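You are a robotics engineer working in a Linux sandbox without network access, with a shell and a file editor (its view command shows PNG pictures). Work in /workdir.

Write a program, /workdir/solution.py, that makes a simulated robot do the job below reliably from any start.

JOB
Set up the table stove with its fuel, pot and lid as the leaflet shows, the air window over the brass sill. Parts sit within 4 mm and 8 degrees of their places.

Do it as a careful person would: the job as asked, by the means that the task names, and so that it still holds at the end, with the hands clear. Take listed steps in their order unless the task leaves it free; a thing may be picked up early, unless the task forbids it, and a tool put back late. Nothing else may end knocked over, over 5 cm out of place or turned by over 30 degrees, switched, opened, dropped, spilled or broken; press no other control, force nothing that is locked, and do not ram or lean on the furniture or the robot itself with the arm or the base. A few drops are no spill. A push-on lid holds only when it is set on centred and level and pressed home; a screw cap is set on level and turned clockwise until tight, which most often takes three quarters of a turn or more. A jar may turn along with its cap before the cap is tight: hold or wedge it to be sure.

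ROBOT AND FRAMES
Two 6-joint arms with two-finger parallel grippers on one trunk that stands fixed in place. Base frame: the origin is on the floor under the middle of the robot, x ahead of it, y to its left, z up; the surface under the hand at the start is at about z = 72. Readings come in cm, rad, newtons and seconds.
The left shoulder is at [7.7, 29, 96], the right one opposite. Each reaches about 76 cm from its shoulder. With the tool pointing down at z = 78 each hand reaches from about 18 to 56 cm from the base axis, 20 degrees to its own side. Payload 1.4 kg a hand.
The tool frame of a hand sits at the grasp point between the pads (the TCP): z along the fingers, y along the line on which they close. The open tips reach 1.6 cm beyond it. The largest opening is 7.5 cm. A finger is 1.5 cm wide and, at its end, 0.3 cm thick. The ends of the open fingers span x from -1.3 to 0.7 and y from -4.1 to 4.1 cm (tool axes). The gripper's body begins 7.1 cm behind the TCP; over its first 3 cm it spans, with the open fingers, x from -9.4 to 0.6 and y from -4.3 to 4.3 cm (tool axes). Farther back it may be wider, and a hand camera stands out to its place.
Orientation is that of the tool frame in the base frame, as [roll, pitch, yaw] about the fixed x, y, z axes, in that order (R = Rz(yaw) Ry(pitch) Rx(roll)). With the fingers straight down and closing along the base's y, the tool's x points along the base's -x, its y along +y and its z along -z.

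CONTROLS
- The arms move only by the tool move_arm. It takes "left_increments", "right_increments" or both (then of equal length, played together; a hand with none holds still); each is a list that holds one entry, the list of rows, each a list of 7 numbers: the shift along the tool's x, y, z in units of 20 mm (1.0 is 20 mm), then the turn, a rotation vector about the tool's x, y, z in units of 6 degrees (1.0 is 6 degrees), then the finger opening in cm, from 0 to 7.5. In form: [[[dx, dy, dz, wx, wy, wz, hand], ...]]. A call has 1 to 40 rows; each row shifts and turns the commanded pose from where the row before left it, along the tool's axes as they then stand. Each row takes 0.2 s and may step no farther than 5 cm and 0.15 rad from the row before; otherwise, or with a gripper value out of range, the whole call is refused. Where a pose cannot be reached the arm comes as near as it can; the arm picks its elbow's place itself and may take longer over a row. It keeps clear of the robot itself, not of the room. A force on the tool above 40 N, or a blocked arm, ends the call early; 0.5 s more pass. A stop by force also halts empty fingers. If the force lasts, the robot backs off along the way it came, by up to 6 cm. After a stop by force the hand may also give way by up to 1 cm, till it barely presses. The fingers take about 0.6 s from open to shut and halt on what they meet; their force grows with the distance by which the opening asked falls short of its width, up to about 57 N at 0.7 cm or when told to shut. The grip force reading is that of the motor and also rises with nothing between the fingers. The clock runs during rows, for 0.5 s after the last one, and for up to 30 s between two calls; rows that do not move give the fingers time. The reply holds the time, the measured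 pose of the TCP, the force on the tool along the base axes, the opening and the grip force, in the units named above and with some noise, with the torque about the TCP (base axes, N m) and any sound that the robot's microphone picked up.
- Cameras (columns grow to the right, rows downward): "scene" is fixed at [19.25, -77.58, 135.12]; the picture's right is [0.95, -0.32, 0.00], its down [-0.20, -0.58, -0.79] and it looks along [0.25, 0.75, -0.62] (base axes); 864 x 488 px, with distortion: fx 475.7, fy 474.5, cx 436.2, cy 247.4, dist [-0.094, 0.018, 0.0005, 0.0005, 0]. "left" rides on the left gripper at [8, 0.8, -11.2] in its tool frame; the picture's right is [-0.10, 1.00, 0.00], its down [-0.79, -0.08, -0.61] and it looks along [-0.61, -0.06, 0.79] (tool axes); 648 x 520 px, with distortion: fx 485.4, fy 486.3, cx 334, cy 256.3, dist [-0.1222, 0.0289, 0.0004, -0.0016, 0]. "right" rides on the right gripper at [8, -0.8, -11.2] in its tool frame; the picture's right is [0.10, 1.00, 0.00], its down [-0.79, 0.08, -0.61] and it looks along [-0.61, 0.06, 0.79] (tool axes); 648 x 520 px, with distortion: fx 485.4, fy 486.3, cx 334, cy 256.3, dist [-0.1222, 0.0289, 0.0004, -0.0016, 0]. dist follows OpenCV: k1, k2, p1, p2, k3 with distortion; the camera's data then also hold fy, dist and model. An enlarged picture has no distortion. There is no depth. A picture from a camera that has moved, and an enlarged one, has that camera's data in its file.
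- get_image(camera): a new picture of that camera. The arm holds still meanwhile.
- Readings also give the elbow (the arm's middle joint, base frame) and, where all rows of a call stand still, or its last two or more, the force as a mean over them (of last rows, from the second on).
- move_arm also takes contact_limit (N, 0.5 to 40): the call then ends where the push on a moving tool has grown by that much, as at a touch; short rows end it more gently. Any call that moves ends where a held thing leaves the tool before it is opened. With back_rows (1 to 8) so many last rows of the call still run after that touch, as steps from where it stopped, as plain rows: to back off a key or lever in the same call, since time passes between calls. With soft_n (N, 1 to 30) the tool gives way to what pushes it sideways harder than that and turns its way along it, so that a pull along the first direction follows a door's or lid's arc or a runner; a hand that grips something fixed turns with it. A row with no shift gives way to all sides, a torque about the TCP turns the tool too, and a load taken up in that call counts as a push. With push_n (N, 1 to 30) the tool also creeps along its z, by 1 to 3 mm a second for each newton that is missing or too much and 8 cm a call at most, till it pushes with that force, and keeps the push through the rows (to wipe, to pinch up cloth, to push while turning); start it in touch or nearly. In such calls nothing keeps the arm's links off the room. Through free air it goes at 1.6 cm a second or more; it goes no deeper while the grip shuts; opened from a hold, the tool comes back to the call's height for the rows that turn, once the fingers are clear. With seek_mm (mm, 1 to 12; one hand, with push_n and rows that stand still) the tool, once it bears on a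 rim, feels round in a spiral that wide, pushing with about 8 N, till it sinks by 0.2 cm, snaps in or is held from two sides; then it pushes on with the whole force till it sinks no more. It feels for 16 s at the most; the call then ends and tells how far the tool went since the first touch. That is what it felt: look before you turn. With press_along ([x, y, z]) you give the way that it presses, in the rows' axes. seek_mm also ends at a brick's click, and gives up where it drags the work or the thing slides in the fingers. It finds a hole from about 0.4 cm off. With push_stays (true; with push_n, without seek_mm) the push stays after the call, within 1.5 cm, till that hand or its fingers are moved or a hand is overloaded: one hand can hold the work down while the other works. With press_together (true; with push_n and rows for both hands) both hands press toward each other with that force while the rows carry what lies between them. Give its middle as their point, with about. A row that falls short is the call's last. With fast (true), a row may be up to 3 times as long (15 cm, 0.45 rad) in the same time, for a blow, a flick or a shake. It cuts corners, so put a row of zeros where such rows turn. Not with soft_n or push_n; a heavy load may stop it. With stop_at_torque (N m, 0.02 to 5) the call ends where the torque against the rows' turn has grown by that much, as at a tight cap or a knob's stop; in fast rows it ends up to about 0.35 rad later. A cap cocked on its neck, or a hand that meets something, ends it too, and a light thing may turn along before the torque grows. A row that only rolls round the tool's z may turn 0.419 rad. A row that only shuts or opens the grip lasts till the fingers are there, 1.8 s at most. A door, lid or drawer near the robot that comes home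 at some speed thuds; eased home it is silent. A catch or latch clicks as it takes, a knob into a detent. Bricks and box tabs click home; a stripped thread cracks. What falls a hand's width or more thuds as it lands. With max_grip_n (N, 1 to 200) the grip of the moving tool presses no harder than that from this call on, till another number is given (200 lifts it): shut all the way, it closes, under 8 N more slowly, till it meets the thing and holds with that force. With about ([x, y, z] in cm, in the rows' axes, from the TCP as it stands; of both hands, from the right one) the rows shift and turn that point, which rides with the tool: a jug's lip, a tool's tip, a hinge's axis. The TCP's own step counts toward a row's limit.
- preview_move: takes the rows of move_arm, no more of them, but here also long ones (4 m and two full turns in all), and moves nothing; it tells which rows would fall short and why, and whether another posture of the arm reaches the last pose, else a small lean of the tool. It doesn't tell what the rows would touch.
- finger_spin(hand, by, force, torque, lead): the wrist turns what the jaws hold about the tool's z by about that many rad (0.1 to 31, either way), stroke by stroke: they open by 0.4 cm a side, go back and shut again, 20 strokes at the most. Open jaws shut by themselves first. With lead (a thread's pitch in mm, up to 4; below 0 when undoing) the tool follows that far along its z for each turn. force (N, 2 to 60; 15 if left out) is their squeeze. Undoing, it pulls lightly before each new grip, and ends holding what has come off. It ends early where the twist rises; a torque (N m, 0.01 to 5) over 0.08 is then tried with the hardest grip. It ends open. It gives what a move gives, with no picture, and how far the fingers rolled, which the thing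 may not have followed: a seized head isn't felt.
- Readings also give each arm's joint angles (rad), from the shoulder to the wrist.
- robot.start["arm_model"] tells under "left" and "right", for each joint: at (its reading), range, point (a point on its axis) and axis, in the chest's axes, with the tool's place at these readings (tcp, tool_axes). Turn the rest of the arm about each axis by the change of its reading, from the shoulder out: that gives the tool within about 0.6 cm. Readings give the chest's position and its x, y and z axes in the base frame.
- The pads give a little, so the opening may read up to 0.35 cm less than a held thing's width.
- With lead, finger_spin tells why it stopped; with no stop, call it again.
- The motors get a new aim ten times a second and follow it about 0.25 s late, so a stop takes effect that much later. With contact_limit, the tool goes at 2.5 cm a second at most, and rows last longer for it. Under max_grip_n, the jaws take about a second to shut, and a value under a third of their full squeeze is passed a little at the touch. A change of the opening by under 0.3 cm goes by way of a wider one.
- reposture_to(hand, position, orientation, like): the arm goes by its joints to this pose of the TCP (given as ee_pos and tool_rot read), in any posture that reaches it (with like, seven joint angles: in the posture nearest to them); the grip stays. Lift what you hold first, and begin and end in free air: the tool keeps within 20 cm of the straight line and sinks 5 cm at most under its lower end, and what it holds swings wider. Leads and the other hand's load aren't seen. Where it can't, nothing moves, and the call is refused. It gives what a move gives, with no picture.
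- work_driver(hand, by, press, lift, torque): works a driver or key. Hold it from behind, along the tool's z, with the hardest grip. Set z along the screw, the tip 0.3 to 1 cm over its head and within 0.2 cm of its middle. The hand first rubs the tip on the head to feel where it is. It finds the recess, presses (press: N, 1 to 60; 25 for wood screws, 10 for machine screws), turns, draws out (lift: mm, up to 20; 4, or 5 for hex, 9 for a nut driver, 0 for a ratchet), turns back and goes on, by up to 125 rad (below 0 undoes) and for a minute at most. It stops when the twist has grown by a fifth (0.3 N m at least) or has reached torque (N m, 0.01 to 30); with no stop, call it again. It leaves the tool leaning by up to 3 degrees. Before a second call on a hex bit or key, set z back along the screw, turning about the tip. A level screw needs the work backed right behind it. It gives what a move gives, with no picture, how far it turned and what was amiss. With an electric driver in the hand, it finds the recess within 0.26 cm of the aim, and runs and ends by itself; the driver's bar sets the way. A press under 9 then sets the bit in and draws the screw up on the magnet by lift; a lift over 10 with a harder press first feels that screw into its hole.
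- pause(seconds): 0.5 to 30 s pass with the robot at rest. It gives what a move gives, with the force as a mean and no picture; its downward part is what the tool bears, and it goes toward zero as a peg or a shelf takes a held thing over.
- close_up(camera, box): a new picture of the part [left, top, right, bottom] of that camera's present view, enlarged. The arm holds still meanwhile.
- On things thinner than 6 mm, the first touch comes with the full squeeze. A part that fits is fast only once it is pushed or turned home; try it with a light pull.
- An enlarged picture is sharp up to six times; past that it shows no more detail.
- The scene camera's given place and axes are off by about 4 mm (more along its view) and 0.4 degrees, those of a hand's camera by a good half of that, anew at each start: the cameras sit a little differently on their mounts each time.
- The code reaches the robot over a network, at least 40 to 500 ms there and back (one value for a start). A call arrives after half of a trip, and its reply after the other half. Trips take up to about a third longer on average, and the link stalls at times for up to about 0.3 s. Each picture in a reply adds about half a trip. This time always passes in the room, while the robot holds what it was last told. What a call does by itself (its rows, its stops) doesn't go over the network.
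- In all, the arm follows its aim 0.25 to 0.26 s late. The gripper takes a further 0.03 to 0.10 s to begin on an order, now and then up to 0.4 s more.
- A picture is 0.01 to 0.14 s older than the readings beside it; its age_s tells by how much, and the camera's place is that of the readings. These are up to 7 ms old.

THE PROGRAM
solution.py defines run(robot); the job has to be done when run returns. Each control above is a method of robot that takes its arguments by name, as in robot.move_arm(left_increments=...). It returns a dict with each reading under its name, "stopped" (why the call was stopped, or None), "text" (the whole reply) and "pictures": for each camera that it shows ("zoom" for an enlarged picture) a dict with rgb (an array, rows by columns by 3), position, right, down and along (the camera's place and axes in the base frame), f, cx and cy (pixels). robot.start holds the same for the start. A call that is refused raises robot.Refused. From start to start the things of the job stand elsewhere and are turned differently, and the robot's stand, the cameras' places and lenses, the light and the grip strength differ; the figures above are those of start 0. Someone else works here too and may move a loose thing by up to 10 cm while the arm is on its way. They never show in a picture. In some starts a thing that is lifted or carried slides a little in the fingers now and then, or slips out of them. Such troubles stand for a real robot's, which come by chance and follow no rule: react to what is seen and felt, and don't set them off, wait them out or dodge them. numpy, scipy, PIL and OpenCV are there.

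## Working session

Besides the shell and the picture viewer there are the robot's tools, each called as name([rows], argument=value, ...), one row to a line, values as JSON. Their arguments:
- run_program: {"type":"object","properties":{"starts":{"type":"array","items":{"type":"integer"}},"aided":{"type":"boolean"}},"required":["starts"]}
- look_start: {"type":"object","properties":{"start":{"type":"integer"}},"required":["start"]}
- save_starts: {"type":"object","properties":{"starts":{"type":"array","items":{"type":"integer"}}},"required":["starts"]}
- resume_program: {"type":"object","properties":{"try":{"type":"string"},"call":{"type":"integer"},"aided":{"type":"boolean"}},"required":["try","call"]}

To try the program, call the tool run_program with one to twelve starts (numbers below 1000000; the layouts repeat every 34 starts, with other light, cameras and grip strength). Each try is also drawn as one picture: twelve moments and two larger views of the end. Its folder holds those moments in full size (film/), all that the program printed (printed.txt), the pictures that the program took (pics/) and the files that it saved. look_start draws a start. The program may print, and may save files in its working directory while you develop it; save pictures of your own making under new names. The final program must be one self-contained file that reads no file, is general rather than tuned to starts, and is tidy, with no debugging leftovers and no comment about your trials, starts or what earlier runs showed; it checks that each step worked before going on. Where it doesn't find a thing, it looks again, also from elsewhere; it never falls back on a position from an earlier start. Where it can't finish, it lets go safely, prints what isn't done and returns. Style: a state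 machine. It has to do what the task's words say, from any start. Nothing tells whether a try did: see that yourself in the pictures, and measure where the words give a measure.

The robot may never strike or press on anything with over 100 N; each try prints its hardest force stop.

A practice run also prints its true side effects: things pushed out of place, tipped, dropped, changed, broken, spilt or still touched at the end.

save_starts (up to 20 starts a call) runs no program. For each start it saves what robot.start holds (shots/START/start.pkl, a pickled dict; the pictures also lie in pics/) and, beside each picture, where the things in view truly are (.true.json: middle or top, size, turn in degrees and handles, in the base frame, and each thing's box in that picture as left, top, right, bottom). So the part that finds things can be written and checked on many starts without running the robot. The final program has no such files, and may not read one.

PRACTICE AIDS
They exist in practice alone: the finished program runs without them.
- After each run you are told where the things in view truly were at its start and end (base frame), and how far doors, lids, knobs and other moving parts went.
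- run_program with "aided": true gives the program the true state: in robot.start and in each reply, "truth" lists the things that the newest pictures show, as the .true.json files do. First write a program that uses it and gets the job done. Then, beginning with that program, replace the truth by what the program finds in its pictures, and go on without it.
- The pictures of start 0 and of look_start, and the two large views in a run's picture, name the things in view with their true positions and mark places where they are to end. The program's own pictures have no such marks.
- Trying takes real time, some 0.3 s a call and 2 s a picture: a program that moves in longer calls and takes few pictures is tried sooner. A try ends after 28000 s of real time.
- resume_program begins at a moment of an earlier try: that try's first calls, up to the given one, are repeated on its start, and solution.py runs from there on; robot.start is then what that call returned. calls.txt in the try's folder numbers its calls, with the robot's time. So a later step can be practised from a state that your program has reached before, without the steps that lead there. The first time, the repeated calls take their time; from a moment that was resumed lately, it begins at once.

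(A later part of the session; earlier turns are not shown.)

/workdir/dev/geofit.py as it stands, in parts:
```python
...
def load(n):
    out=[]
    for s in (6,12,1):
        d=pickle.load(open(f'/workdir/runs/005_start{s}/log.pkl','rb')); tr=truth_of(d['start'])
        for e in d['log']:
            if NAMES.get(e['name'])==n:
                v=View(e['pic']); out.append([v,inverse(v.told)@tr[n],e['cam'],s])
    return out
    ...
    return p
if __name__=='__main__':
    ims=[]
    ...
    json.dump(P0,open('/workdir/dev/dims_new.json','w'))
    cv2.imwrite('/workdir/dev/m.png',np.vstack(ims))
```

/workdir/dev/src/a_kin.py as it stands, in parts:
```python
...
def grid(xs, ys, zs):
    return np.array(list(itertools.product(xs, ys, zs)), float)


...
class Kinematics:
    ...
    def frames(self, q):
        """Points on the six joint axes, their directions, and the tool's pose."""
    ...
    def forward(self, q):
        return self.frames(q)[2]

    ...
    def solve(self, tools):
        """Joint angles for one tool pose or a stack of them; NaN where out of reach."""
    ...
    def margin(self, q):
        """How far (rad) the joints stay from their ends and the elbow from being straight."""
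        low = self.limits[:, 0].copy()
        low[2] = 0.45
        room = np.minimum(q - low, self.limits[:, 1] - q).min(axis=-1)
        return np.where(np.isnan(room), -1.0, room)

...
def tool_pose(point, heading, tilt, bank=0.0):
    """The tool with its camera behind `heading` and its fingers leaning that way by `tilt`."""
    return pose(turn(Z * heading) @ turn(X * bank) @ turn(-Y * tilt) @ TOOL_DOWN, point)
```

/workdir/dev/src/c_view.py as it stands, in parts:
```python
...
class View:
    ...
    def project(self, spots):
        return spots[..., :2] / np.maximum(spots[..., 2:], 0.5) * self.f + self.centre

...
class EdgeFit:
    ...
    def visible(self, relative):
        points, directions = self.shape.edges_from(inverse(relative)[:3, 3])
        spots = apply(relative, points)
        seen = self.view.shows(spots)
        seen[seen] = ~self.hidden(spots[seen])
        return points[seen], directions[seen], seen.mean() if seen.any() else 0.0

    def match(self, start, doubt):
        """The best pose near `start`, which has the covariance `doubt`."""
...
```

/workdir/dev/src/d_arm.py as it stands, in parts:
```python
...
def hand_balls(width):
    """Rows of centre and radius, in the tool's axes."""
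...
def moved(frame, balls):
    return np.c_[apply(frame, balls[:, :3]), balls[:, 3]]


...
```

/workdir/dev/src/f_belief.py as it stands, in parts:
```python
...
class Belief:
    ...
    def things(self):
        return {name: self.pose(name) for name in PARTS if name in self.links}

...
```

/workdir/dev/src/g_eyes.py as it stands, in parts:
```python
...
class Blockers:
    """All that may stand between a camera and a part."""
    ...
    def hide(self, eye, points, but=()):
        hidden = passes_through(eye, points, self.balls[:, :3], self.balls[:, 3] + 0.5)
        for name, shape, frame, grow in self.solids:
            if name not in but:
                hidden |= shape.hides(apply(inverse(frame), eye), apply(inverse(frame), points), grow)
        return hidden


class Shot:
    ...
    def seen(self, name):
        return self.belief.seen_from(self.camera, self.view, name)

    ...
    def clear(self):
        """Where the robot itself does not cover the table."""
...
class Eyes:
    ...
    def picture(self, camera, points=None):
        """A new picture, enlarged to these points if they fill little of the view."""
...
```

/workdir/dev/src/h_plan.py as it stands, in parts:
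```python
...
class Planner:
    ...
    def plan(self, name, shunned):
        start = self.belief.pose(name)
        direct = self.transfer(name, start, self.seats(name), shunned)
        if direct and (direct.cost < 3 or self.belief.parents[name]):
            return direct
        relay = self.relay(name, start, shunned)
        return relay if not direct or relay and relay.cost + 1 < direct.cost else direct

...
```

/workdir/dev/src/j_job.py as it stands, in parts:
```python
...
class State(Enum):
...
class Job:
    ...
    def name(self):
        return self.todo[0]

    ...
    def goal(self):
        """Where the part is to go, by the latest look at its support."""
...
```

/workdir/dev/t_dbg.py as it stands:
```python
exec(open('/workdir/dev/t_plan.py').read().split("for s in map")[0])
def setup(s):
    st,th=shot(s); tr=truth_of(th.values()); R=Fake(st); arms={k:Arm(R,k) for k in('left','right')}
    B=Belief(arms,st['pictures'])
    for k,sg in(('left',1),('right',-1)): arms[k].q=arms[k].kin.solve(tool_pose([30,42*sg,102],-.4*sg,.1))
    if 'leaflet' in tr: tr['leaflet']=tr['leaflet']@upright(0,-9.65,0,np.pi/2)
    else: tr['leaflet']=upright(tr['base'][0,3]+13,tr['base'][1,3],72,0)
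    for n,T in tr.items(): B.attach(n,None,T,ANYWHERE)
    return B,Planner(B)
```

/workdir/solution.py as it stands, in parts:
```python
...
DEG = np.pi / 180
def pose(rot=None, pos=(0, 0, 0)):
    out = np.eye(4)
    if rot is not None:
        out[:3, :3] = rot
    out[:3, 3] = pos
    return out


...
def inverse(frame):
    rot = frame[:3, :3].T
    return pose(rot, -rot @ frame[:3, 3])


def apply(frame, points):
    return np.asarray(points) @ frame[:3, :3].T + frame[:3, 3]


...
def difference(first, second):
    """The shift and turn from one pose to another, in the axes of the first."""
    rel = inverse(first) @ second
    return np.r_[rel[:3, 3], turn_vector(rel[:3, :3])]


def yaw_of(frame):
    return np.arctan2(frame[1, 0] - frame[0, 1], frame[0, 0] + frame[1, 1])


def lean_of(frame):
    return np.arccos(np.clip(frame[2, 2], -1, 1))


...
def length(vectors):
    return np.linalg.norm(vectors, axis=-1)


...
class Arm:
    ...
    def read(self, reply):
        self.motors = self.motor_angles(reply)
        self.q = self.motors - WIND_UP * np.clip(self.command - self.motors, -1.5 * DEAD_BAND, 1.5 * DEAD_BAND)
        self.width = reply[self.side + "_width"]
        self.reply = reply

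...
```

```bash
cd /workdir; cat > dev/tail.py <<'EOF'


# ---- development recorder ----
import pickle, time, traceback, copy
np.set_printoptions(precision=2, suppress=True, linewidth=200)
NAMES={'slate stove base':'base','round ash pan':'pan','brass fire cup':'cup','blue fuel tablet':'tablet','clay stove':'stove','iron cross trivet':'trivet','black stew pot':'pot','wooden pot lid':'lid','leaflet':'leaflet'}
def _pack(reply):
    out=dict(reply); out.pop('text',None)
    out['pictures']={k:{**p,'rgb':cv2.imencode('.png',np.ascontiguousarray(p['rgb']))[1]} for k,p in (reply.get('pictures') or {}).items()}
    return out
class Recorder:
    def __init__(s,robot):
        s.robot,s.start,s.Refused=robot,robot.start,robot.Refused; s.log=[('start',{},_pack(robot.start))]; s.last=robot.start; s.truth={}; s.note(robot.start)
    def note(s,r):
        t=r.get('truth') or []
        if isinstance(t,dict): t=t.get('things',[])
        s.fresh={NAMES[x['name']]:x for x in t if x['name'] in NAMES}; s.truth.update(s.fresh)
    def __getattr__(s,name):
        def call(**kw):
            try: r=getattr(s.robot,name)(**kw)
            except s.Refused as e: s.log.append((name,kw,str(e))); raise
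            s.log.append((name,kw,_pack(r))); s.last=r; s.note(r)
            if r.get('stopped'): LOG('   STOP',r['stopped'])
            return r
        return call
LINES=[]
def LOG(*a): LINES.append(' '.join(str(x) for x in a)); ECHO and print(*a,flush=True)
ECHO=False
def _rel(job,rec):
    n=job.todo[0] if job.todo else None; out=''
    if n in job.belief.links and n in rec.truth and 'base' in rec.truth:
        B=job.belief; c=apply(B.pose(n),Z*PARTS[n].shape.height/2); b=apply(B.pose('base'),Z*2.35)
        t,tb=np.array(rec.truth[n]['centre']),np.array(rec.truth['base']['centre'])
        out=' rel %s true %s tilt %.1f/%s'%(c-b,t-tb,lean_of(B.pose(n))/DEG,rec.truth[n]['tilt'])
    return out
def instrument(job,rec):
    t0=time.time()
    for st in State:
        nm='on_'+st.name.lower()
        if hasattr(job,nm):
            def wrap_(f=getattr(job,nm),st=st):
                LOG('%s %s call %d t=%.0f real=%.0f'%(st.name,job.todo[:1],len(rec.log)-1,rec.last['t'],time.time()-t0))
                try: r=f()
                except Exception as e: LOG('  !!',type(e).__name__,e); raise
                if st is State.PLAN: LOG('  plan',job.plan.side,'cost %.2f'%job.plan.cost,'final',job.plan.final,'tilt %.0f'%(180-lean_of(job.plan.grip)/DEG),'goal',job.plan.goal[:3,3])
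                if st is State.GRASP: LOG('  width',job.arm.width)
                if st is State.LIFT: LOG('  grip err',difference(job.plan.grip,inverse(job.belief.links[job.name])))
                if st in(State.SURVEY,): LOG('  '+' '.join('%s %s'%(n,np.r_[T[:2,3],yaw_of(T)/DEG].round(1)) for n,T in job.belief.things().items()),job.eyes.votes)
                return r
            setattr(job,nm,wrap_)
    study,track=job.eyes.study,job.eyes.track; scores=[]
    upd=job.belief.update
    def update(camera,view,name,match,extent): scores.append('%s%.2f/%.1f'%(name[:2],match.score,match.share)); return upd(camera,view,name,match,extent)
    job.belief.update=update
    def study_(camera,picture,focus=()):
        scores.clear(); r=study(camera,picture,focus)
        LOG('   look',len(rec.log)-1,camera,'f%.0f'%picture['f'],' '.join(scores),'missing %s'%sorted(job.eyes.missing) if job.eyes.missing else '',_rel(job,rec) if job.plan and job.belief.parents.get(job.todo[0] if job.todo else None) else '')
        HOOK(job,rec,camera,picture)
        return r
    job.eyes.study=study_
    off=job.offsets
    def offsets(goal):
        o=off(goal); LOG('   offs mean',o.mean(0),'max xy %.2f z %.2f..%.2f'%(length(o[:,:2]).max(),o[:,2].min(),o[:,2].max()),'trim',job.hands.trim[job.side]*1e3,'F',rec.last.get(job.side+'_ft_force')); return o
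    job.offsets=offsets
    cd=job.hands.come_down
    def come_down(side,tool,*a,**k):
        cd(side,tool,*a,**k); LOG('   down miss',job.belief.pose(side)[:3,3]-tool[:3,3])
    job.hands.come_down=come_down
def HOOK(*a): pass
def run(robot):
    rec=Recorder(robot); job=Job(rec); instrument(job,rec)
    try: job.run()
    except Exception: print(traceback.format_exc())
    finally:
        open('log.txt','w').write('\n'.join(LINES)+'\n'); pickle.dump(rec.log,open('record.pkl','wb'))
EOF
cat > dev/build.sh <<'EOF'
#!/bin/bash
cd /workdir
cat dev/src/*.py > solution.py
if [ "$1" != "final" ]; then cat dev/tail.py $1 >> solution.py; fi
python -m pyflakes solution.py 2>/dev/null | grep -v "redefinition of unused 'run'" ; python -c "import ast;ast.parse(open('/workdir/solution.py').read())"
EOF
chmod +x dev/build.sh; dev/build.sh; wc -l solution.py; python -m pyflakes --version
```

```text
1889 solution.py
python3.13: No module named pyflakes
```

run_program(starts=[1], aided=true)

```text
start 1: the program ran to its end; ended at 29 s after 11 calls; force stops 0; side effects: none; picture: runs/009_start1/film.png
truly, at the start (base frame, cm): slate stove base middle [54.3, -4.7, 74.3], turned -90.0 degrees; round ash pan middle [37.2, 17.3, 72.9], turned -59.0 degrees; brass fire cup middle [35.7, 27.4, 73.5], turned 92.0 degrees; blue fuel tablet middle [53.0, 33.8, 73.2], turned 114.0 degrees; clay stove middle [53.3, 15.9, 76.1], turned -108.0 degrees; iron cross trivet middle [34.3, -4.4, 72.8], turned -45.0 degrees; black stew pot middle [55.5, -24.6, 74.9], turned -89.0 degrees; wooden pot lid middle [37.4, -31.3, 73.9], turned -103.0 degrees
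truly, at the end (base frame, cm): slate stove base middle [54.3, -4.7, 74.3], turned -90.0 degrees; round ash pan middle [37.2, 17.3, 72.9], turned -59.0 degrees; brass fire cup middle [35.7, 27.4, 73.5], turned 92.0 degrees; blue fuel tablet middle [53.0, 33.8, 73.2], turned 114.0 degrees; clay stove middle [53.3, 15.9, 76.1], turned -108.0 degrees; iron cross trivet middle [34.3, -4.4, 72.8], turned -45.0 degrees; black stew pot middle [55.5, -24.6, 74.9], turned -89.0 degrees; wooden pot lid middle [37.4, -31.3, 73.9], turned -103.0 degrees
Traceback (most recent call last):
  File "solution.py", line 1886, in run
    try: job.run()
         ~~~~~~~^^
  File "solution.py", line 1574, in run
    state = getattr(self, "on_" + state.name.lower())()
  File "solution.py", line 1856, in wrap_
    LOG('%s %s call %d t=%.0f real=%.0f'%(st.name,job.todo[:1],len(rec.log)-1,rec.last['t'],time.time()-t0))
                                                                              ~~~~~~~~^^^^^
KeyError: 't'
```

```bash
cd /workdir; sed -i "s/s.log.append((name,kw,_pack(r))); s.last=r; s.note(r)/s.log.append((name,kw,_pack(r))); s.last=r if 't' in r else s.last; s.note(r)/" dev/tail.py; sed -i 's/^python -m pyflakes.*; python -c/python -c/' dev/build.sh; dev/build.sh; cat runs/009_start1/log.txt; ls -la runs/009_start1
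```

```text
SURVEY ['pan'] call 0 t=0 real=0
   look 0 left f485 ba0.65/0.6 st0.58/0.9 tr0.67/1.0 pa0.57/1.0 cu0.53/1.0 ta0.65/0.7 missing ['leaflet', 'lid', 'pot'] 
   look 0 right f485 ba0.56/1.0 st0.67/0.3 tr0.64/1.0 pa0.56/1.0 li0.37/0.9 missing ['leaflet', 'pot'] 
   look 0 scene f492 ba0.53/1.0 st0.59/1.0 li0.50/1.0 tr0.52/1.0 pa0.54/1.0 cu0.48/1.0 ta0.66/0.6 le0.62/1.0 po0.57/1.0  
   look 9 scene f492 po0.56/1.0 li0.54/0.8 cu0.50/0.3 le0.57/1.0  
   look 10 left f485 ba0.66/0.4 st0.61/0.5 tr0.64/0.3 pa0.52/1.0 cu0.51/1.0 ta0.67/1.0  
   look 11 right f485 ba0.66/0.3 po0.59/1.0 li0.53/1.0 tr0.68/0.7  
  base [ 54.4  -4.8 -89.6] pan [37.1 17.2 -0. ] cup [35.7 27.2 -0. ] tablet [52.9 33.8  0. ] stove [  53.2   15.9 -108. ] trivet [34.2 -4.5 44.9] pot [ 55.5 -24.8   0. ] lid [ 37.3 -31.4  76. ] leaflet [65.4 -7.8  1.5] {'base': array([ 1.  , -1.  , -1.  , -1.17]), 'stove': array([ 1. , -1. , -1. , -0.5])}
total 4500
drwxr-xr-x  4 agent agent    4096 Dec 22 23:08 .
drwxr-xr-x 16 agent agent    4096 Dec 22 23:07 ..
-rw-r--r--  1 agent agent     202 Jan  1  1970 calls.txt
drwxr-xr-x  2 agent agent    4096 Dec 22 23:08 film
-rw-r--r--  1 agent agent 1319417 Jan  1  1970 film.png
-rw-r--r--  1 agent agent     911 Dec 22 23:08 log.txt
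drwxr-xr-x  2 agent agent    4096 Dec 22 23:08 pics
-rw-r--r--  1 agent agent     467 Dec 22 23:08 printed.txt
-rw-r--r--  1 agent agent 3159142 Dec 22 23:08 record.pkl
-rw-r--r--  1 agent agent   93496 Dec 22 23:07 solution.py
```

run_program(starts=[1], aided=true)

```text
start 1: the program ran to its end; ended at 191 s after 82 calls; force stops 0; side effects: none; picture: runs/010_start1/film.png
truly, at the start (base frame, cm): slate stove base middle [54.3, -4.7, 74.3], turned -90.0 degrees; round ash pan middle [37.2, 17.3, 72.9], turned -59.0 degrees; brass fire cup middle [35.7, 27.4, 73.5], turned 92.0 degrees; blue fuel tablet middle [53.0, 33.8, 73.2], turned 114.0 degrees; clay stove middle [53.3, 15.9, 76.1], turned -108.0 degrees; iron cross trivet middle [34.3, -4.4, 72.8], turned -45.0 degrees; black stew pot middle [55.5, -24.6, 74.9], turned -89.0 degrees; wooden pot lid middle [37.4, -31.3, 73.9], turned -103.0 degrees
truly, at the end (base frame, cm): slate stove base middle [54.3, -4.7, 74.3], turned -90.0 degrees; round ash pan middle [54.4, -4.6, 74.5], turned -74.0 degrees; brass fire cup middle [54.4, -4.6, 76.9], turned 108.0 degrees; blue fuel tablet middle [46.7, 34.5, 73.2], turned 114.0 degrees; clay stove middle [53.3, 15.9, 76.1], turned -108.0 degrees; iron cross trivet middle [34.3, -4.4, 72.8], turned -45.0 degrees; black stew pot middle [55.5, -24.6, 74.9], turned -89.0 degrees; wooden pot lid middle [37.4, -31.3, 73.9], turned -103.0 degrees
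grasp: the tablet is not seen under the hand
Not done: tablet, stove, trivet, pot, lid
```

```bash
cd /workdir; cat runs/010_start1/log.txt | cut -c1-210
```

```text
SURVEY ['pan'] call 0 t=0 real=0
   look 0 left f485 ba0.65/0.6 st0.58/0.9 tr0.67/1.0 pa0.57/1.0 cu0.53/1.0 ta0.65/0.7 missing ['leaflet', 'lid', 'pot'] 
   look 0 right f485 ba0.56/1.0 st0.67/0.3 tr0.64/1.0 pa0.56/1.0 li0.37/0.9 missing ['leaflet', 'pot'] 
   look 0 scene f492 ba0.53/1.0 st0.59/1.0 li0.50/1.0 tr0.52/1.0 pa0.54/1.0 cu0.48/1.0 ta0.66/0.6 le0.62/1.0 po0.57/1.0  
   look 9 scene f492 po0.55/0.9 li0.54/0.8 cu0.51/0.3 le0.57/1.0  
   look 10 left f485 ba0.65/0.4 st0.61/0.5 tr0.65/0.3 pa0.52/1.0 cu0.51/1.0 ta0.62/1.0  
   look 11 right f485 ba0.67/0.3 po0.60/1.0 li0.52/1.0 tr0.67/0.7  
  base [ 54.4  -4.7 -89.6] pan [37.1 17.3 -0. ] cup [35.7 27.3 -0. ] tablet [52.9 33.9  0. ] stove [  53.2   15.9 -108. ] trivet [34.2 -4.5 44.9] pot [ 55.5 -24.7   0. ] lid [ 37.4 -31.4  75.9] leaflet [65.4 -7
FIND ['pan'] call 11 t=28 real=45
PLAN ['pan'] call 11 t=28 real=45
  plan right cost 0.55 final True tilt 30 goal [54.37 -4.73 73.41]
REACH ['pan'] call 11 t=28 real=45
   look 14 right f485 st0.63/0.7 pa0.55/1.0 cu0.62/1.0 ta0.74/1.0  
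GRASP ['pan'] call 14 t=38 real=56
   look 16 right f485 st0.66/0.3 pa0.56/1.0 cu0.59/0.8 ta0.70/1.0  
   down miss [0.06 0.26 0.63]
   look 18 right f485 st0.68/0.2 pa0.59/0.9 cu0.62/0.6 ta0.70/1.0  
   down miss [ 0.1  -0.01  0.17]
   look 20 right f485 st0.67/0.2 pa0.59/0.9 cu0.60/0.5 ta0.71/1.0  
  width 2.45
LIFT ['pan'] call 21 t=53 real=77
   look 23 right f485 st0.66/0.2 pa0.59/0.8 cu0.60/0.8 ta0.72/1.0   rel [-17.61  21.35  -1.04] true [-17.4  21.4  -1. ] tilt 2.0/2
  grip err [-0.11 -0.01 -0.1   0.   -0.   -0.  ]
CARRY ['pan'] call 23 t=55 real=84
   look 26 right f485 ba0.57/0.3 st0.67/0.5 pa0.54/0.8   rel [-0.19  0.03  5.21] true [-0.2  0.1  5.5] tilt 0.4/0
   look 27 left f748 ba0.62/0.5 po0.66/0.4 li0.53/0.7 pa0.58/0.7   rel [-0.21  0.01  5.24] true [-0.2  0.1  5.5] tilt 0.4/0
ALIGN ['pan'] call 27 t=67 real=108
   down miss [-0.02  0.13  0.31]
   look 29 right f485 ba0.54/0.3 st0.67/0.5 pa0.55/0.8   rel [-0.    0.12  4.07] true [0.  0.2 4.3] tilt 0.1/0
   look 30 left f762 ba0.66/0.5 po0.73/0.3 li0.52/0.7 pa0.58/0.7   rel [-0.02  0.11  4.05] true [0.  0.2 4.3] tilt 0.2/0
   down miss [-0.07  0.01 -0.05]
   offs mean [-0.07  0.01 -0.05] max xy 0.07 z -0.05..-0.05 trim [-3.75  4.58  0.42 -4.39 -5.79 -6.17] F [-0.6, 0.9, 1.0]
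LOWER ['pan'] call 31 t=76 real=126
   offs mean [0.02 0.01 2.75] max xy 0.02 z 2.75..2.76 trim [-3.75  4.58  0.42 -4.39 -5.79 -6.17] F [0.8, 0.5, 1.5]
   look 35 right f485 ba0.50/0.6 pa0.57/0.6   rel [ 0.05  0.01 -0.07] true [0.1 0.  0.2] tilt 0.4/0
   look 36 left f764 ba0.67/0.5 pa0.59/0.6   rel [ 0.06  0.02 -0.09] true [0.1 0.  0.2] tilt 0.4/0
   offs mean [ 0.07  0.02 -0.02] max xy 0.07 z -0.02..-0.01 trim [-3.75  4.58  0.42 -4.39 -5.79 -6.17] F [-1.1, 0.3, 0.8]
RELEASE ['pan'] call 36 t=84 real=144
CHECK ['pan'] call 39 t=90 real=152
   look 40 right f485 ba0.53/0.6 st0.64/0.4 pa0.58/0.8   rel [ 0.11  0.03 -0.13] true [0.1 0.1 0.2] tilt 0.5/0
   look 41 left f1784 ba0.54/0.3 pa0.56/0.8   rel [ 0.06  0.02 -0.11] true [0.1 0.1 0.2] tilt 0.1/0
   offs mean [ 0.06  0.02 -0.04] max xy 0.07 z -0.04..-0.04 trim [-3.75  4.58  0.42 -4.39 -5.79 -6.17] F [1.2, -0.2, -1.0]
FIND ['cup'] call 41 t=90 real=158
PLAN ['cup'] call 41 t=90 real=158
  plan left cost 1.09 final True tilt 35 goal [54.5  -4.51 75.21]
REACH ['cup'] call 41 t=90 real=158
   look 45 left f485 ba0.58/0.5 st0.63/0.7 po0.61/1.0 tr0.64/0.3 pa0.55/0.4 cu0.66/1.0 ta0.58/0.4  
GRASP ['cup'] call 45 t=103 real=174
   look 47 left f485 ba0.59/0.5 st0.59/0.4 po0.56/0.8 pa0.47/0.4 cu0.70/1.0  
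   down miss [-0.25 -0.07  0.01]
   look 49 left f485 ba0.58/0.5 st0.63/0.4 pa0.51/0.3 cu0.67/1.0  
  width 4.82
LIFT ['cup'] call 50 t=114 real=189
   look 52 left f485 ba0.58/0.5 st0.59/0.4 po0.57/0.6 tr0.60/0.3 pa0.52/0.3 cu0.63/0.9   rel [-18.72  31.94   1.03] true [-18.5  32.    1.2] tilt 0.4/0
  grip err [ 0.04 -0.01 -0.16  0.   -0.01 -0.  ]
CARRY ['cup'] call 52 t=117 real=195
   look 55 left f485 ba0.65/0.4 po0.64/0.7 pa0.71/0.6 cu0.63/0.9   rel [-0.03 -0.16  6.42] true [-0.1 -0.1  6.7] tilt 0.4/1
   look 56 right f736 ba0.55/0.7 st0.65/0.7 pa0.61/0.8 cu0.63/0.5   rel [-0.05 -0.13  6.42] true [-0.1 -0.1  6.7] tilt 0.5/1
ALIGN ['cup'] call 56 t=130 real=220
   down miss [ 0.   -0.09  0.81]
   look 58 left f485 ba0.60/0.4 po0.62/0.6 pa0.69/0.7 cu0.63/0.9   rel [-0.04 -0.23  5.23] true [-0.1 -0.2  5.5] tilt 0.2/1
   look 59 right f738 ba0.55/0.6 st0.67/0.5 pa0.61/0.8 cu0.65/0.5   rel [-0.04 -0.23  5.2 ] true [-0.1 -0.2  5.5] tilt 0.3/1
   down miss [-0.12 -0.11  0.07]
   offs mean [-0.13 -0.1   0.06] max xy 0.16 z 0.06..0.06 trim [ -5.18   8.77  12.48 -21.69  -7.26  -0.01] F [-0.3, -1.9, 1.8]
   down miss [-0.    0.09 -0.16]
   offs mean [-0.01  0.08 -0.16] max xy 0.08 z -0.16..-0.16 trim [ -3.47   7.73   9.51 -18.82  -5.01  -1.85] F [0.5, -0.2, 1.3]
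LOWER ['cup'] call 61 t=143 real=240
   offs mean [0.14 0.09 0.99] max xy 0.16 z 0.99..0.99 trim [ -3.47   7.73   9.51 -18.82  -5.01  -1.85] F [-0.2, 0.0, 2.8]
   look 65 left f485 ba0.45/0.4 po0.58/0.5 pa0.64/0.6 cu0.62/0.9   rel [0.09 0.   2.37] true [0.1 0.1 2.7] tilt 0.6/1
   look 66 right f738 ba0.57/0.5 pa0.59/0.6 cu0.63/0.4   rel [0.09 0.03 2.37] true [0.1 0.1 2.7] tilt 0.5/1
   offs mean [0.02 0.02 0.03] max xy 0.03 z 0.02..0.03 trim [ -3.47   7.73   9.51 -18.82  -5.01  -1.85] F [-2.6, 1.7, -1.1]
RELEASE ['cup'] call 66 t=148 real=257
CHECK ['cup'] call 69 t=155 real=267
   look 70 left f485 ba0.64/0.3 po0.63/0.7 pa0.72/0.3 cu0.66/1.0 le0.65/0.3   rel [ 0.12 -0.01  2.31] true [0.1 0.1 2.6] tilt 0.4/0
   look 71 right f2273 pa0.60/0.3 cu0.65/0.9   rel [0.09 0.02 2.34] true [0.1 0.1 2.6] tilt 0.3/0
   offs mean [0.01 0.01 0.01] max xy 0.02 z 0.01..0.01 trim [ -3.47   7.73   9.51 -18.82  -5.01  -1.85] F [-0.4, 0.5, -1.0]
FIND ['tablet'] call 71 t=155 real=271
PLAN ['tablet'] call 71 t=155 real=271
  plan left cost 0.78 final True tilt 35 goal [54.5  -4.54 77.24]
REACH ['tablet'] call 71 t=155 real=271
   look 76 left f485 st0.67/0.7 cu0.48/0.5 ta0.69/0.9 le0.49/0.2  
   look 77 right f2757 ta0.70/1.0  
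GRASP ['tablet'] call 77 t=174 real=296
   look 79 left f485 st0.67/0.3 missing ['tablet'] 
   look 80 right f2770  missing ['tablet'] 
  !! Setback the tablet is not seen under the hand
RECOVER ['tablet'] call 80 t=178 real=303
RETIRE ['tablet'] call 80 t=178 real=303
```

View /workdir/runs/010_start1/film.png

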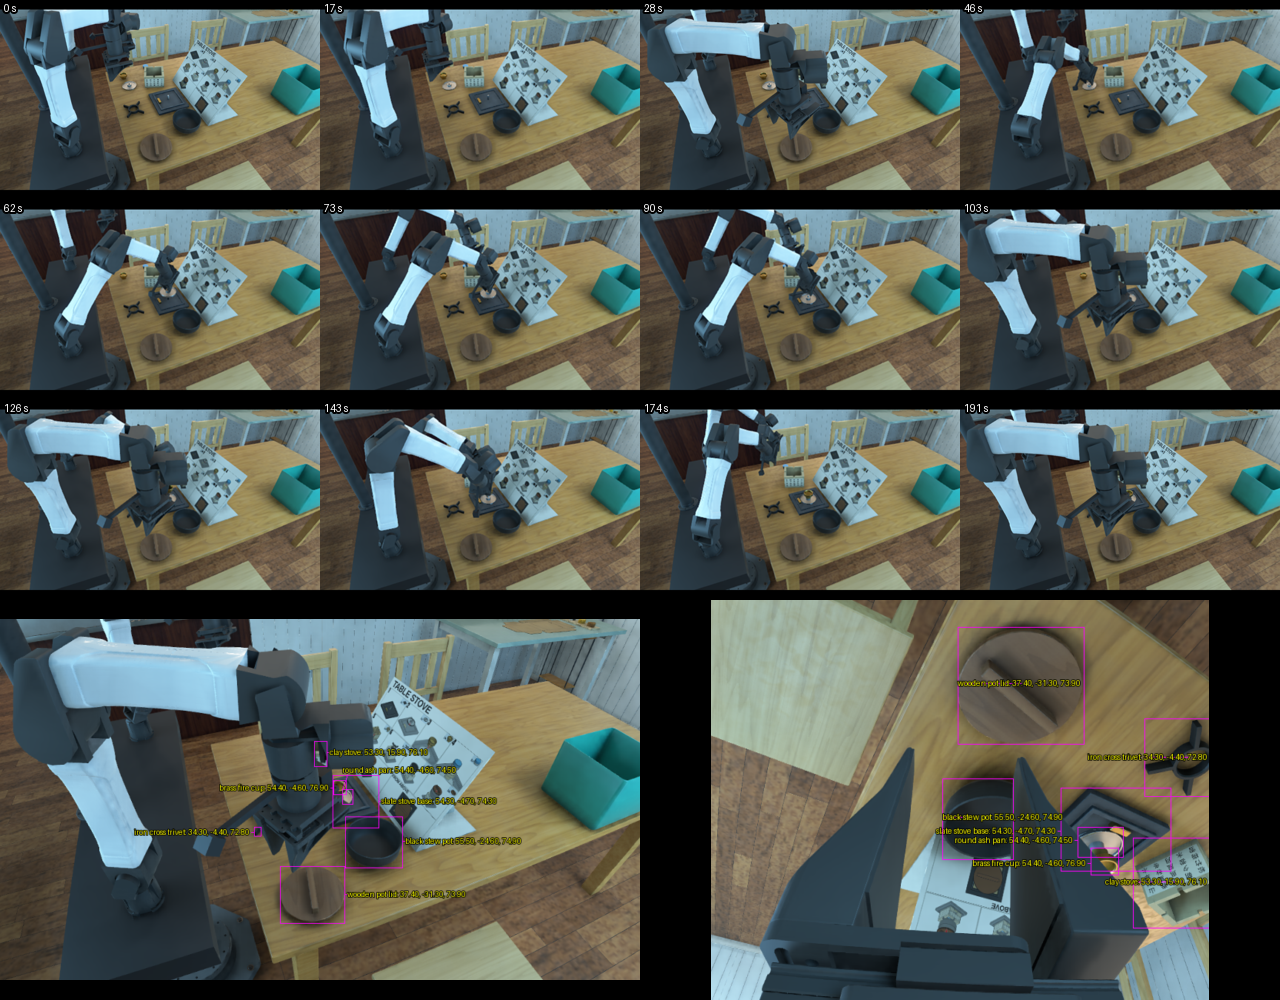

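```bash
cd /workdir; cat > dev/replay.py <<'EOF'
"""replay.py RUN [calls to draw...]: runs the run's own solution.py on its recorded replies"""
import sys,os,pickle,numpy as np,cv2
def unpack(r):
    if isinstance(r,str): return r
    out=dict(r); out['pictures']={k:{**p,'rgb':cv2.imdecode(p['rgb'],-1)} for k,p in r['pictures'].items()}; return out
class Stop(BaseException): pass
class Replay:
    class Refused(Exception): pass
    def __init__(s,run,last=None): s.log=pickle.load(open(f'/workdir/runs/{run}/record.pkl','rb')); s.start=unpack(s.log[0][2]); s.i=0; s.last_=last
    def __getattr__(s,name):
        def call(**kw):
            s.i+=1
            if s.i>=len(s.log) or s.last_ and s.i>s.last_: raise Stop('end')
            n,k,r=s.log[s.i]
            if n!=name or k.get('camera')!=kw.get('camera'): raise Stop('diverged at %d: %s vs %s'%(s.i,n,name))
            if isinstance(r,str): raise s.Refused(r)
            return unpack(r)
        return call
def rgb_of(v): return np.clip(np.exp(v.tone)-25,0,255).astype(np.uint8)
def overlay(v,items,scale=1,gamma=.7):
    im=cv2.resize((255*(rgb_of(v)[...,::-1]/255.)**gamma).astype(np.uint8),None,fx=scale,fy=scale,interpolation=cv2.INTER_CUBIC)
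    for spots,col in items:
        for u in (v.project(spots)+.5)*scale-.5:
            if abs(u).max()<1e4: cv2.circle(im,(int(u[0]*16),int(u[1]*16)),14,col,-1,cv2.LINE_AA,4)
    return im
def tile(ims,n,path='/workdir/dev/m.png'):
    h=max(i.shape[0] for i in ims); w=max(i.shape[1] for i in ims)
    ims=[np.pad(i,((0,h-i.shape[0]),(0,w-i.shape[1]),(0,0))) for i in ims]
    while len(ims)%n: ims.append(ims[0]*0)
    cv2.imwrite(path,np.vstack([np.hstack(ims[i:i+n]) for i in range(0,len(ims),n)]))
def replay(run,last=None,hook=None,src=None,echo=False):
    G={'__name__':'sol'}; import types; m=types.ModuleType('sol'); sys.modules['sol']=m; G=m.__dict__
    exec(compile(open(src or f'/workdir/runs/{run}/solution.py').read(),'sol','exec'),G)
    G['ECHO']=echo
    if hook: G['HOOK']=lambda *a: hook(G,*a)
    rec=G['Recorder'](Replay(run,last)); G['_pack']=lambda r:r; job=G['Job'](rec); G['instrument'](job,rec)
    try: job.run()
    except Stop as e: print('stop:',e)
    return G,job,rec
def draw(G,job,camera,picture,scale=1):
    shot=G['Shot'](job.belief,camera,picture); items=[]
    for n in job.belief.things():
        rel=shot.seen(n).pose; pts=shot.fit(n).visible(rel)[0]
        items.append((G['apply'](rel,pts),(0,0,255) if n in job.eyes.missing else (0,255,0) if job.todo and n!=job.todo[0] else (255,0,255)))
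    return overlay(shot.view,items,scale)
if __name__=='__main__':
    want=[int(a) for a in sys.argv[2:]]; ims=[]; sc=float(os.environ.get('SCALE',1))
    def hook(G,job,rec,camera,picture):
        if len(rec.log)-1 in want:
            im=draw(G,job,camera,picture,sc); cv2.putText(im,'%d %s'%(len(rec.log)-1,camera),(8,22),0,.7,(255,255,0),2); ims.append(im)
    replay(sys.argv[1],max(want),hook,os.environ.get('SRC'),bool(os.environ.get('ECHO')))
    tile(ims,min(len(ims),int(os.environ.get('COLS',2))))
EOF
export OMP_NUM_THREADS=1 OPENBLAS_NUM_THREADS=1; time SCALE=1.3 python dev/replay.py 010_start1 29 30 58 59
```

```text
stop: end
real	0m18.631s
user	0m17.941s
sys	0m0.633s
```

View /workdir/dev/m.png

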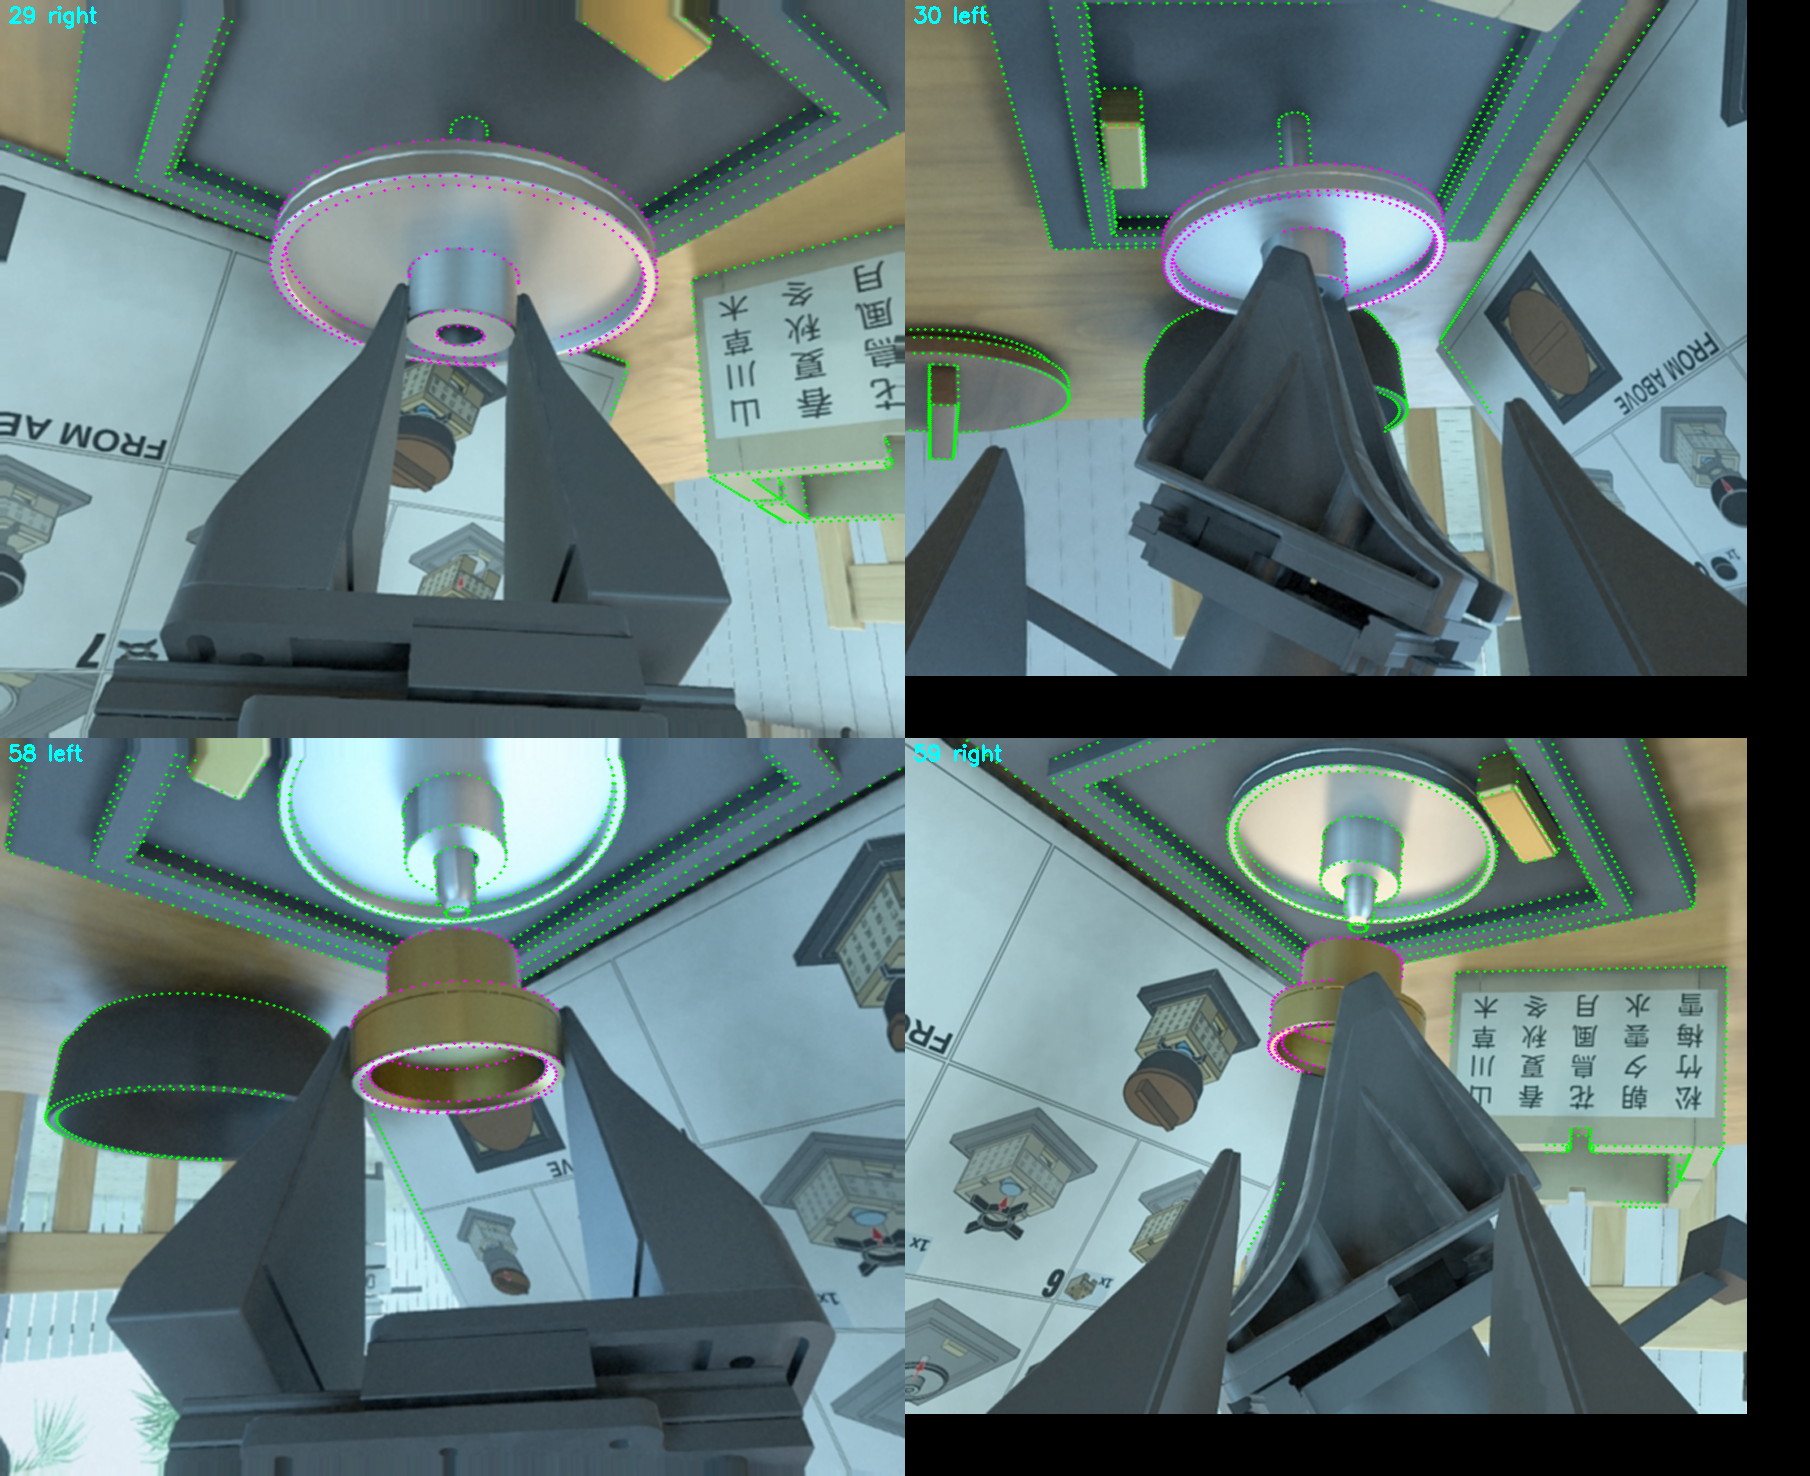

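```bash
cd /workdir; export OMP_NUM_THREADS=1 OPENBLAS_NUM_THREADS=1
cat > /tmp/t.py <<'EOF'
exec(open('/workdir/dev/t_dbg.py').read())
B,P=setup(1); kin=B.arms['right'].kin
for p,h,t in [((30,-42,102),.4,.1),((22,-33,108),0,.1),((22,-33,106),0,.2),((22,-36,104),0,.1),((24,-36,106),0.2,.3),((20,-40,104),0,.1),((18,-44,104),0,.1),((24,-32,104),0.2,.1),((14,-48,104),-.3,.1)]:
    q=kin.solve(tool_pose(p,h,t)); B.arms['right'].q=q
    bl=Blockers(B,'scene'); pts=grid(range(26,62,3),range(-42,38,3),[73]); hid=bl.hide(B.pose('scene camera')[:3,3],pts,but=PARTS)
    print(p,h,t,q,'margin %.2f'%kin.margin(q),'hidden %.2f'%hid.mean(),'gap',P.gap(moved(kin.forward(q),hand_balls(7.5)),[(SHOULDERS,np.eye(4))]).round(1), kin.frames(q)[0][2:5].round(0).tolist())
print(kin.limits)
for s in range(0,20,2): print(shot(s)[0]['pictures']['scene']['position'],shot(s)[0]['chest position'])
EOF
python /tmp/t.py
```

```text
(30, -42, 102) 0.4 0.1 [-0.39  0.05  1.6   1.42  1.5  -0.79] margin 0.12 hidden 0.58 gap 17.1 [[9.0, -31.0, 122.0], [32.0, -41.0, 126.0], [33.0, -41.0, 119.0]]
(22, -33, 108) 0 0.1 [-0.16 -0.25  1.62  1.67  1.55 -0.16] margin -0.14 hidden 0.18 gap 18.5 [[1.0, -29.0, 122.0], [24.0, -33.0, 132.0], [25.0, -33.0, 125.0]]
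(22, -33, 106) 0 0.2 [-0.17 -0.37  1.78  1.53  1.54 -0.17] margin 0.00 hidden 0.17 gap 16.7 [[-1.0, -29.0, 121.0], [22.0, -33.0, 130.0], [23.0, -33.0, 123.0]]
(22, -36, 104) 0 0.1 [-0.31 -0.28  1.81  1.52  1.54 -0.31] margin 0.02 hidden 0.26 gap 14.8 [[1.0, -28.0, 121.0], [24.0, -36.0, 128.0], [25.0, -36.0, 121.0]]
(24, -36, 106) 0.2 0.3 [-0.34 -0.34  1.77  1.46  1.42 -0.52] margin 0.08 hidden 0.28 gap 17.3 [[-1.0, -28.0, 121.0], [22.0, -36.0, 130.0], [23.0, -36.0, 123.0]]
(20, -40, 104) 0 0.1 [-0.54 -0.28  1.81  1.53  1.52 -0.54] margin 0.01 hidden 0.23 gap 14.1 [[1.0, -27.0, 121.0], [22.0, -40.0, 128.0], [23.0, -40.0, 121.0]]
(18, -44, 104) 0 0.1 [-0.76 -0.25  1.79  1.53  1.5  -0.76] margin 0.01 hidden 0.17 gap 13.6 [[3.0, -27.0, 122.0], [20.0, -44.0, 128.0], [21.0, -44.0, 121.0]]
(24, -32, 104) 0.2 0.1 [-0.07 -0.24  1.78  1.5   1.54 -0.27] margin 0.03 hidden 0.29 gap 15.4 [[2.0, -30.0, 122.0], [26.0, -31.0, 128.0], [27.0, -31.0, 121.0]]
(14, -48, 104) -0.3 0.1 [-1.06 -0.2   1.75  1.52  1.5  -0.76] margin 0.02 hidden 0.00 gap 13.4 [[4.0, -27.0, 122.0], [16.0, -48.0, 128.0], [17.0, -49.0, 121.0]]
[[-2.58  3.02]
 [-1.54  2.06]
 [ 0.03  3.05]
 [-1.54  1.54]
 [ 0.03  3.11]
 [-2.06  2.06]]
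[ 19.25 -77.58 135.12] [-0.0, 0.0, 96.0]
[ -25.15 -101.7   162.39] [0.0, 0.01, 96.02]
[ 27.7  -28.53 175.79] [0.0, -0.0, 96.0]
[  9.63 -75.02 110.49] [-0.0, -0.01, 96.0]
[  9.89  -2.32 175.96] [-0.01, -0.0, 96.01]
[  10.47 -116.59  150.74] [0.02, -0.01, 96.01]
[ 38.35  85.3  119.78] [-0.0, 0.0, 96.0]
[  8.75  34.62 206.63] [-0.02, 0.03, 96.02]
[ 30.98  13.83 183.4 ] [0.01, 0.01, 96.01]
[ 16.35 -71.45 142.33] [0.02, -0.01, 96.01]
```

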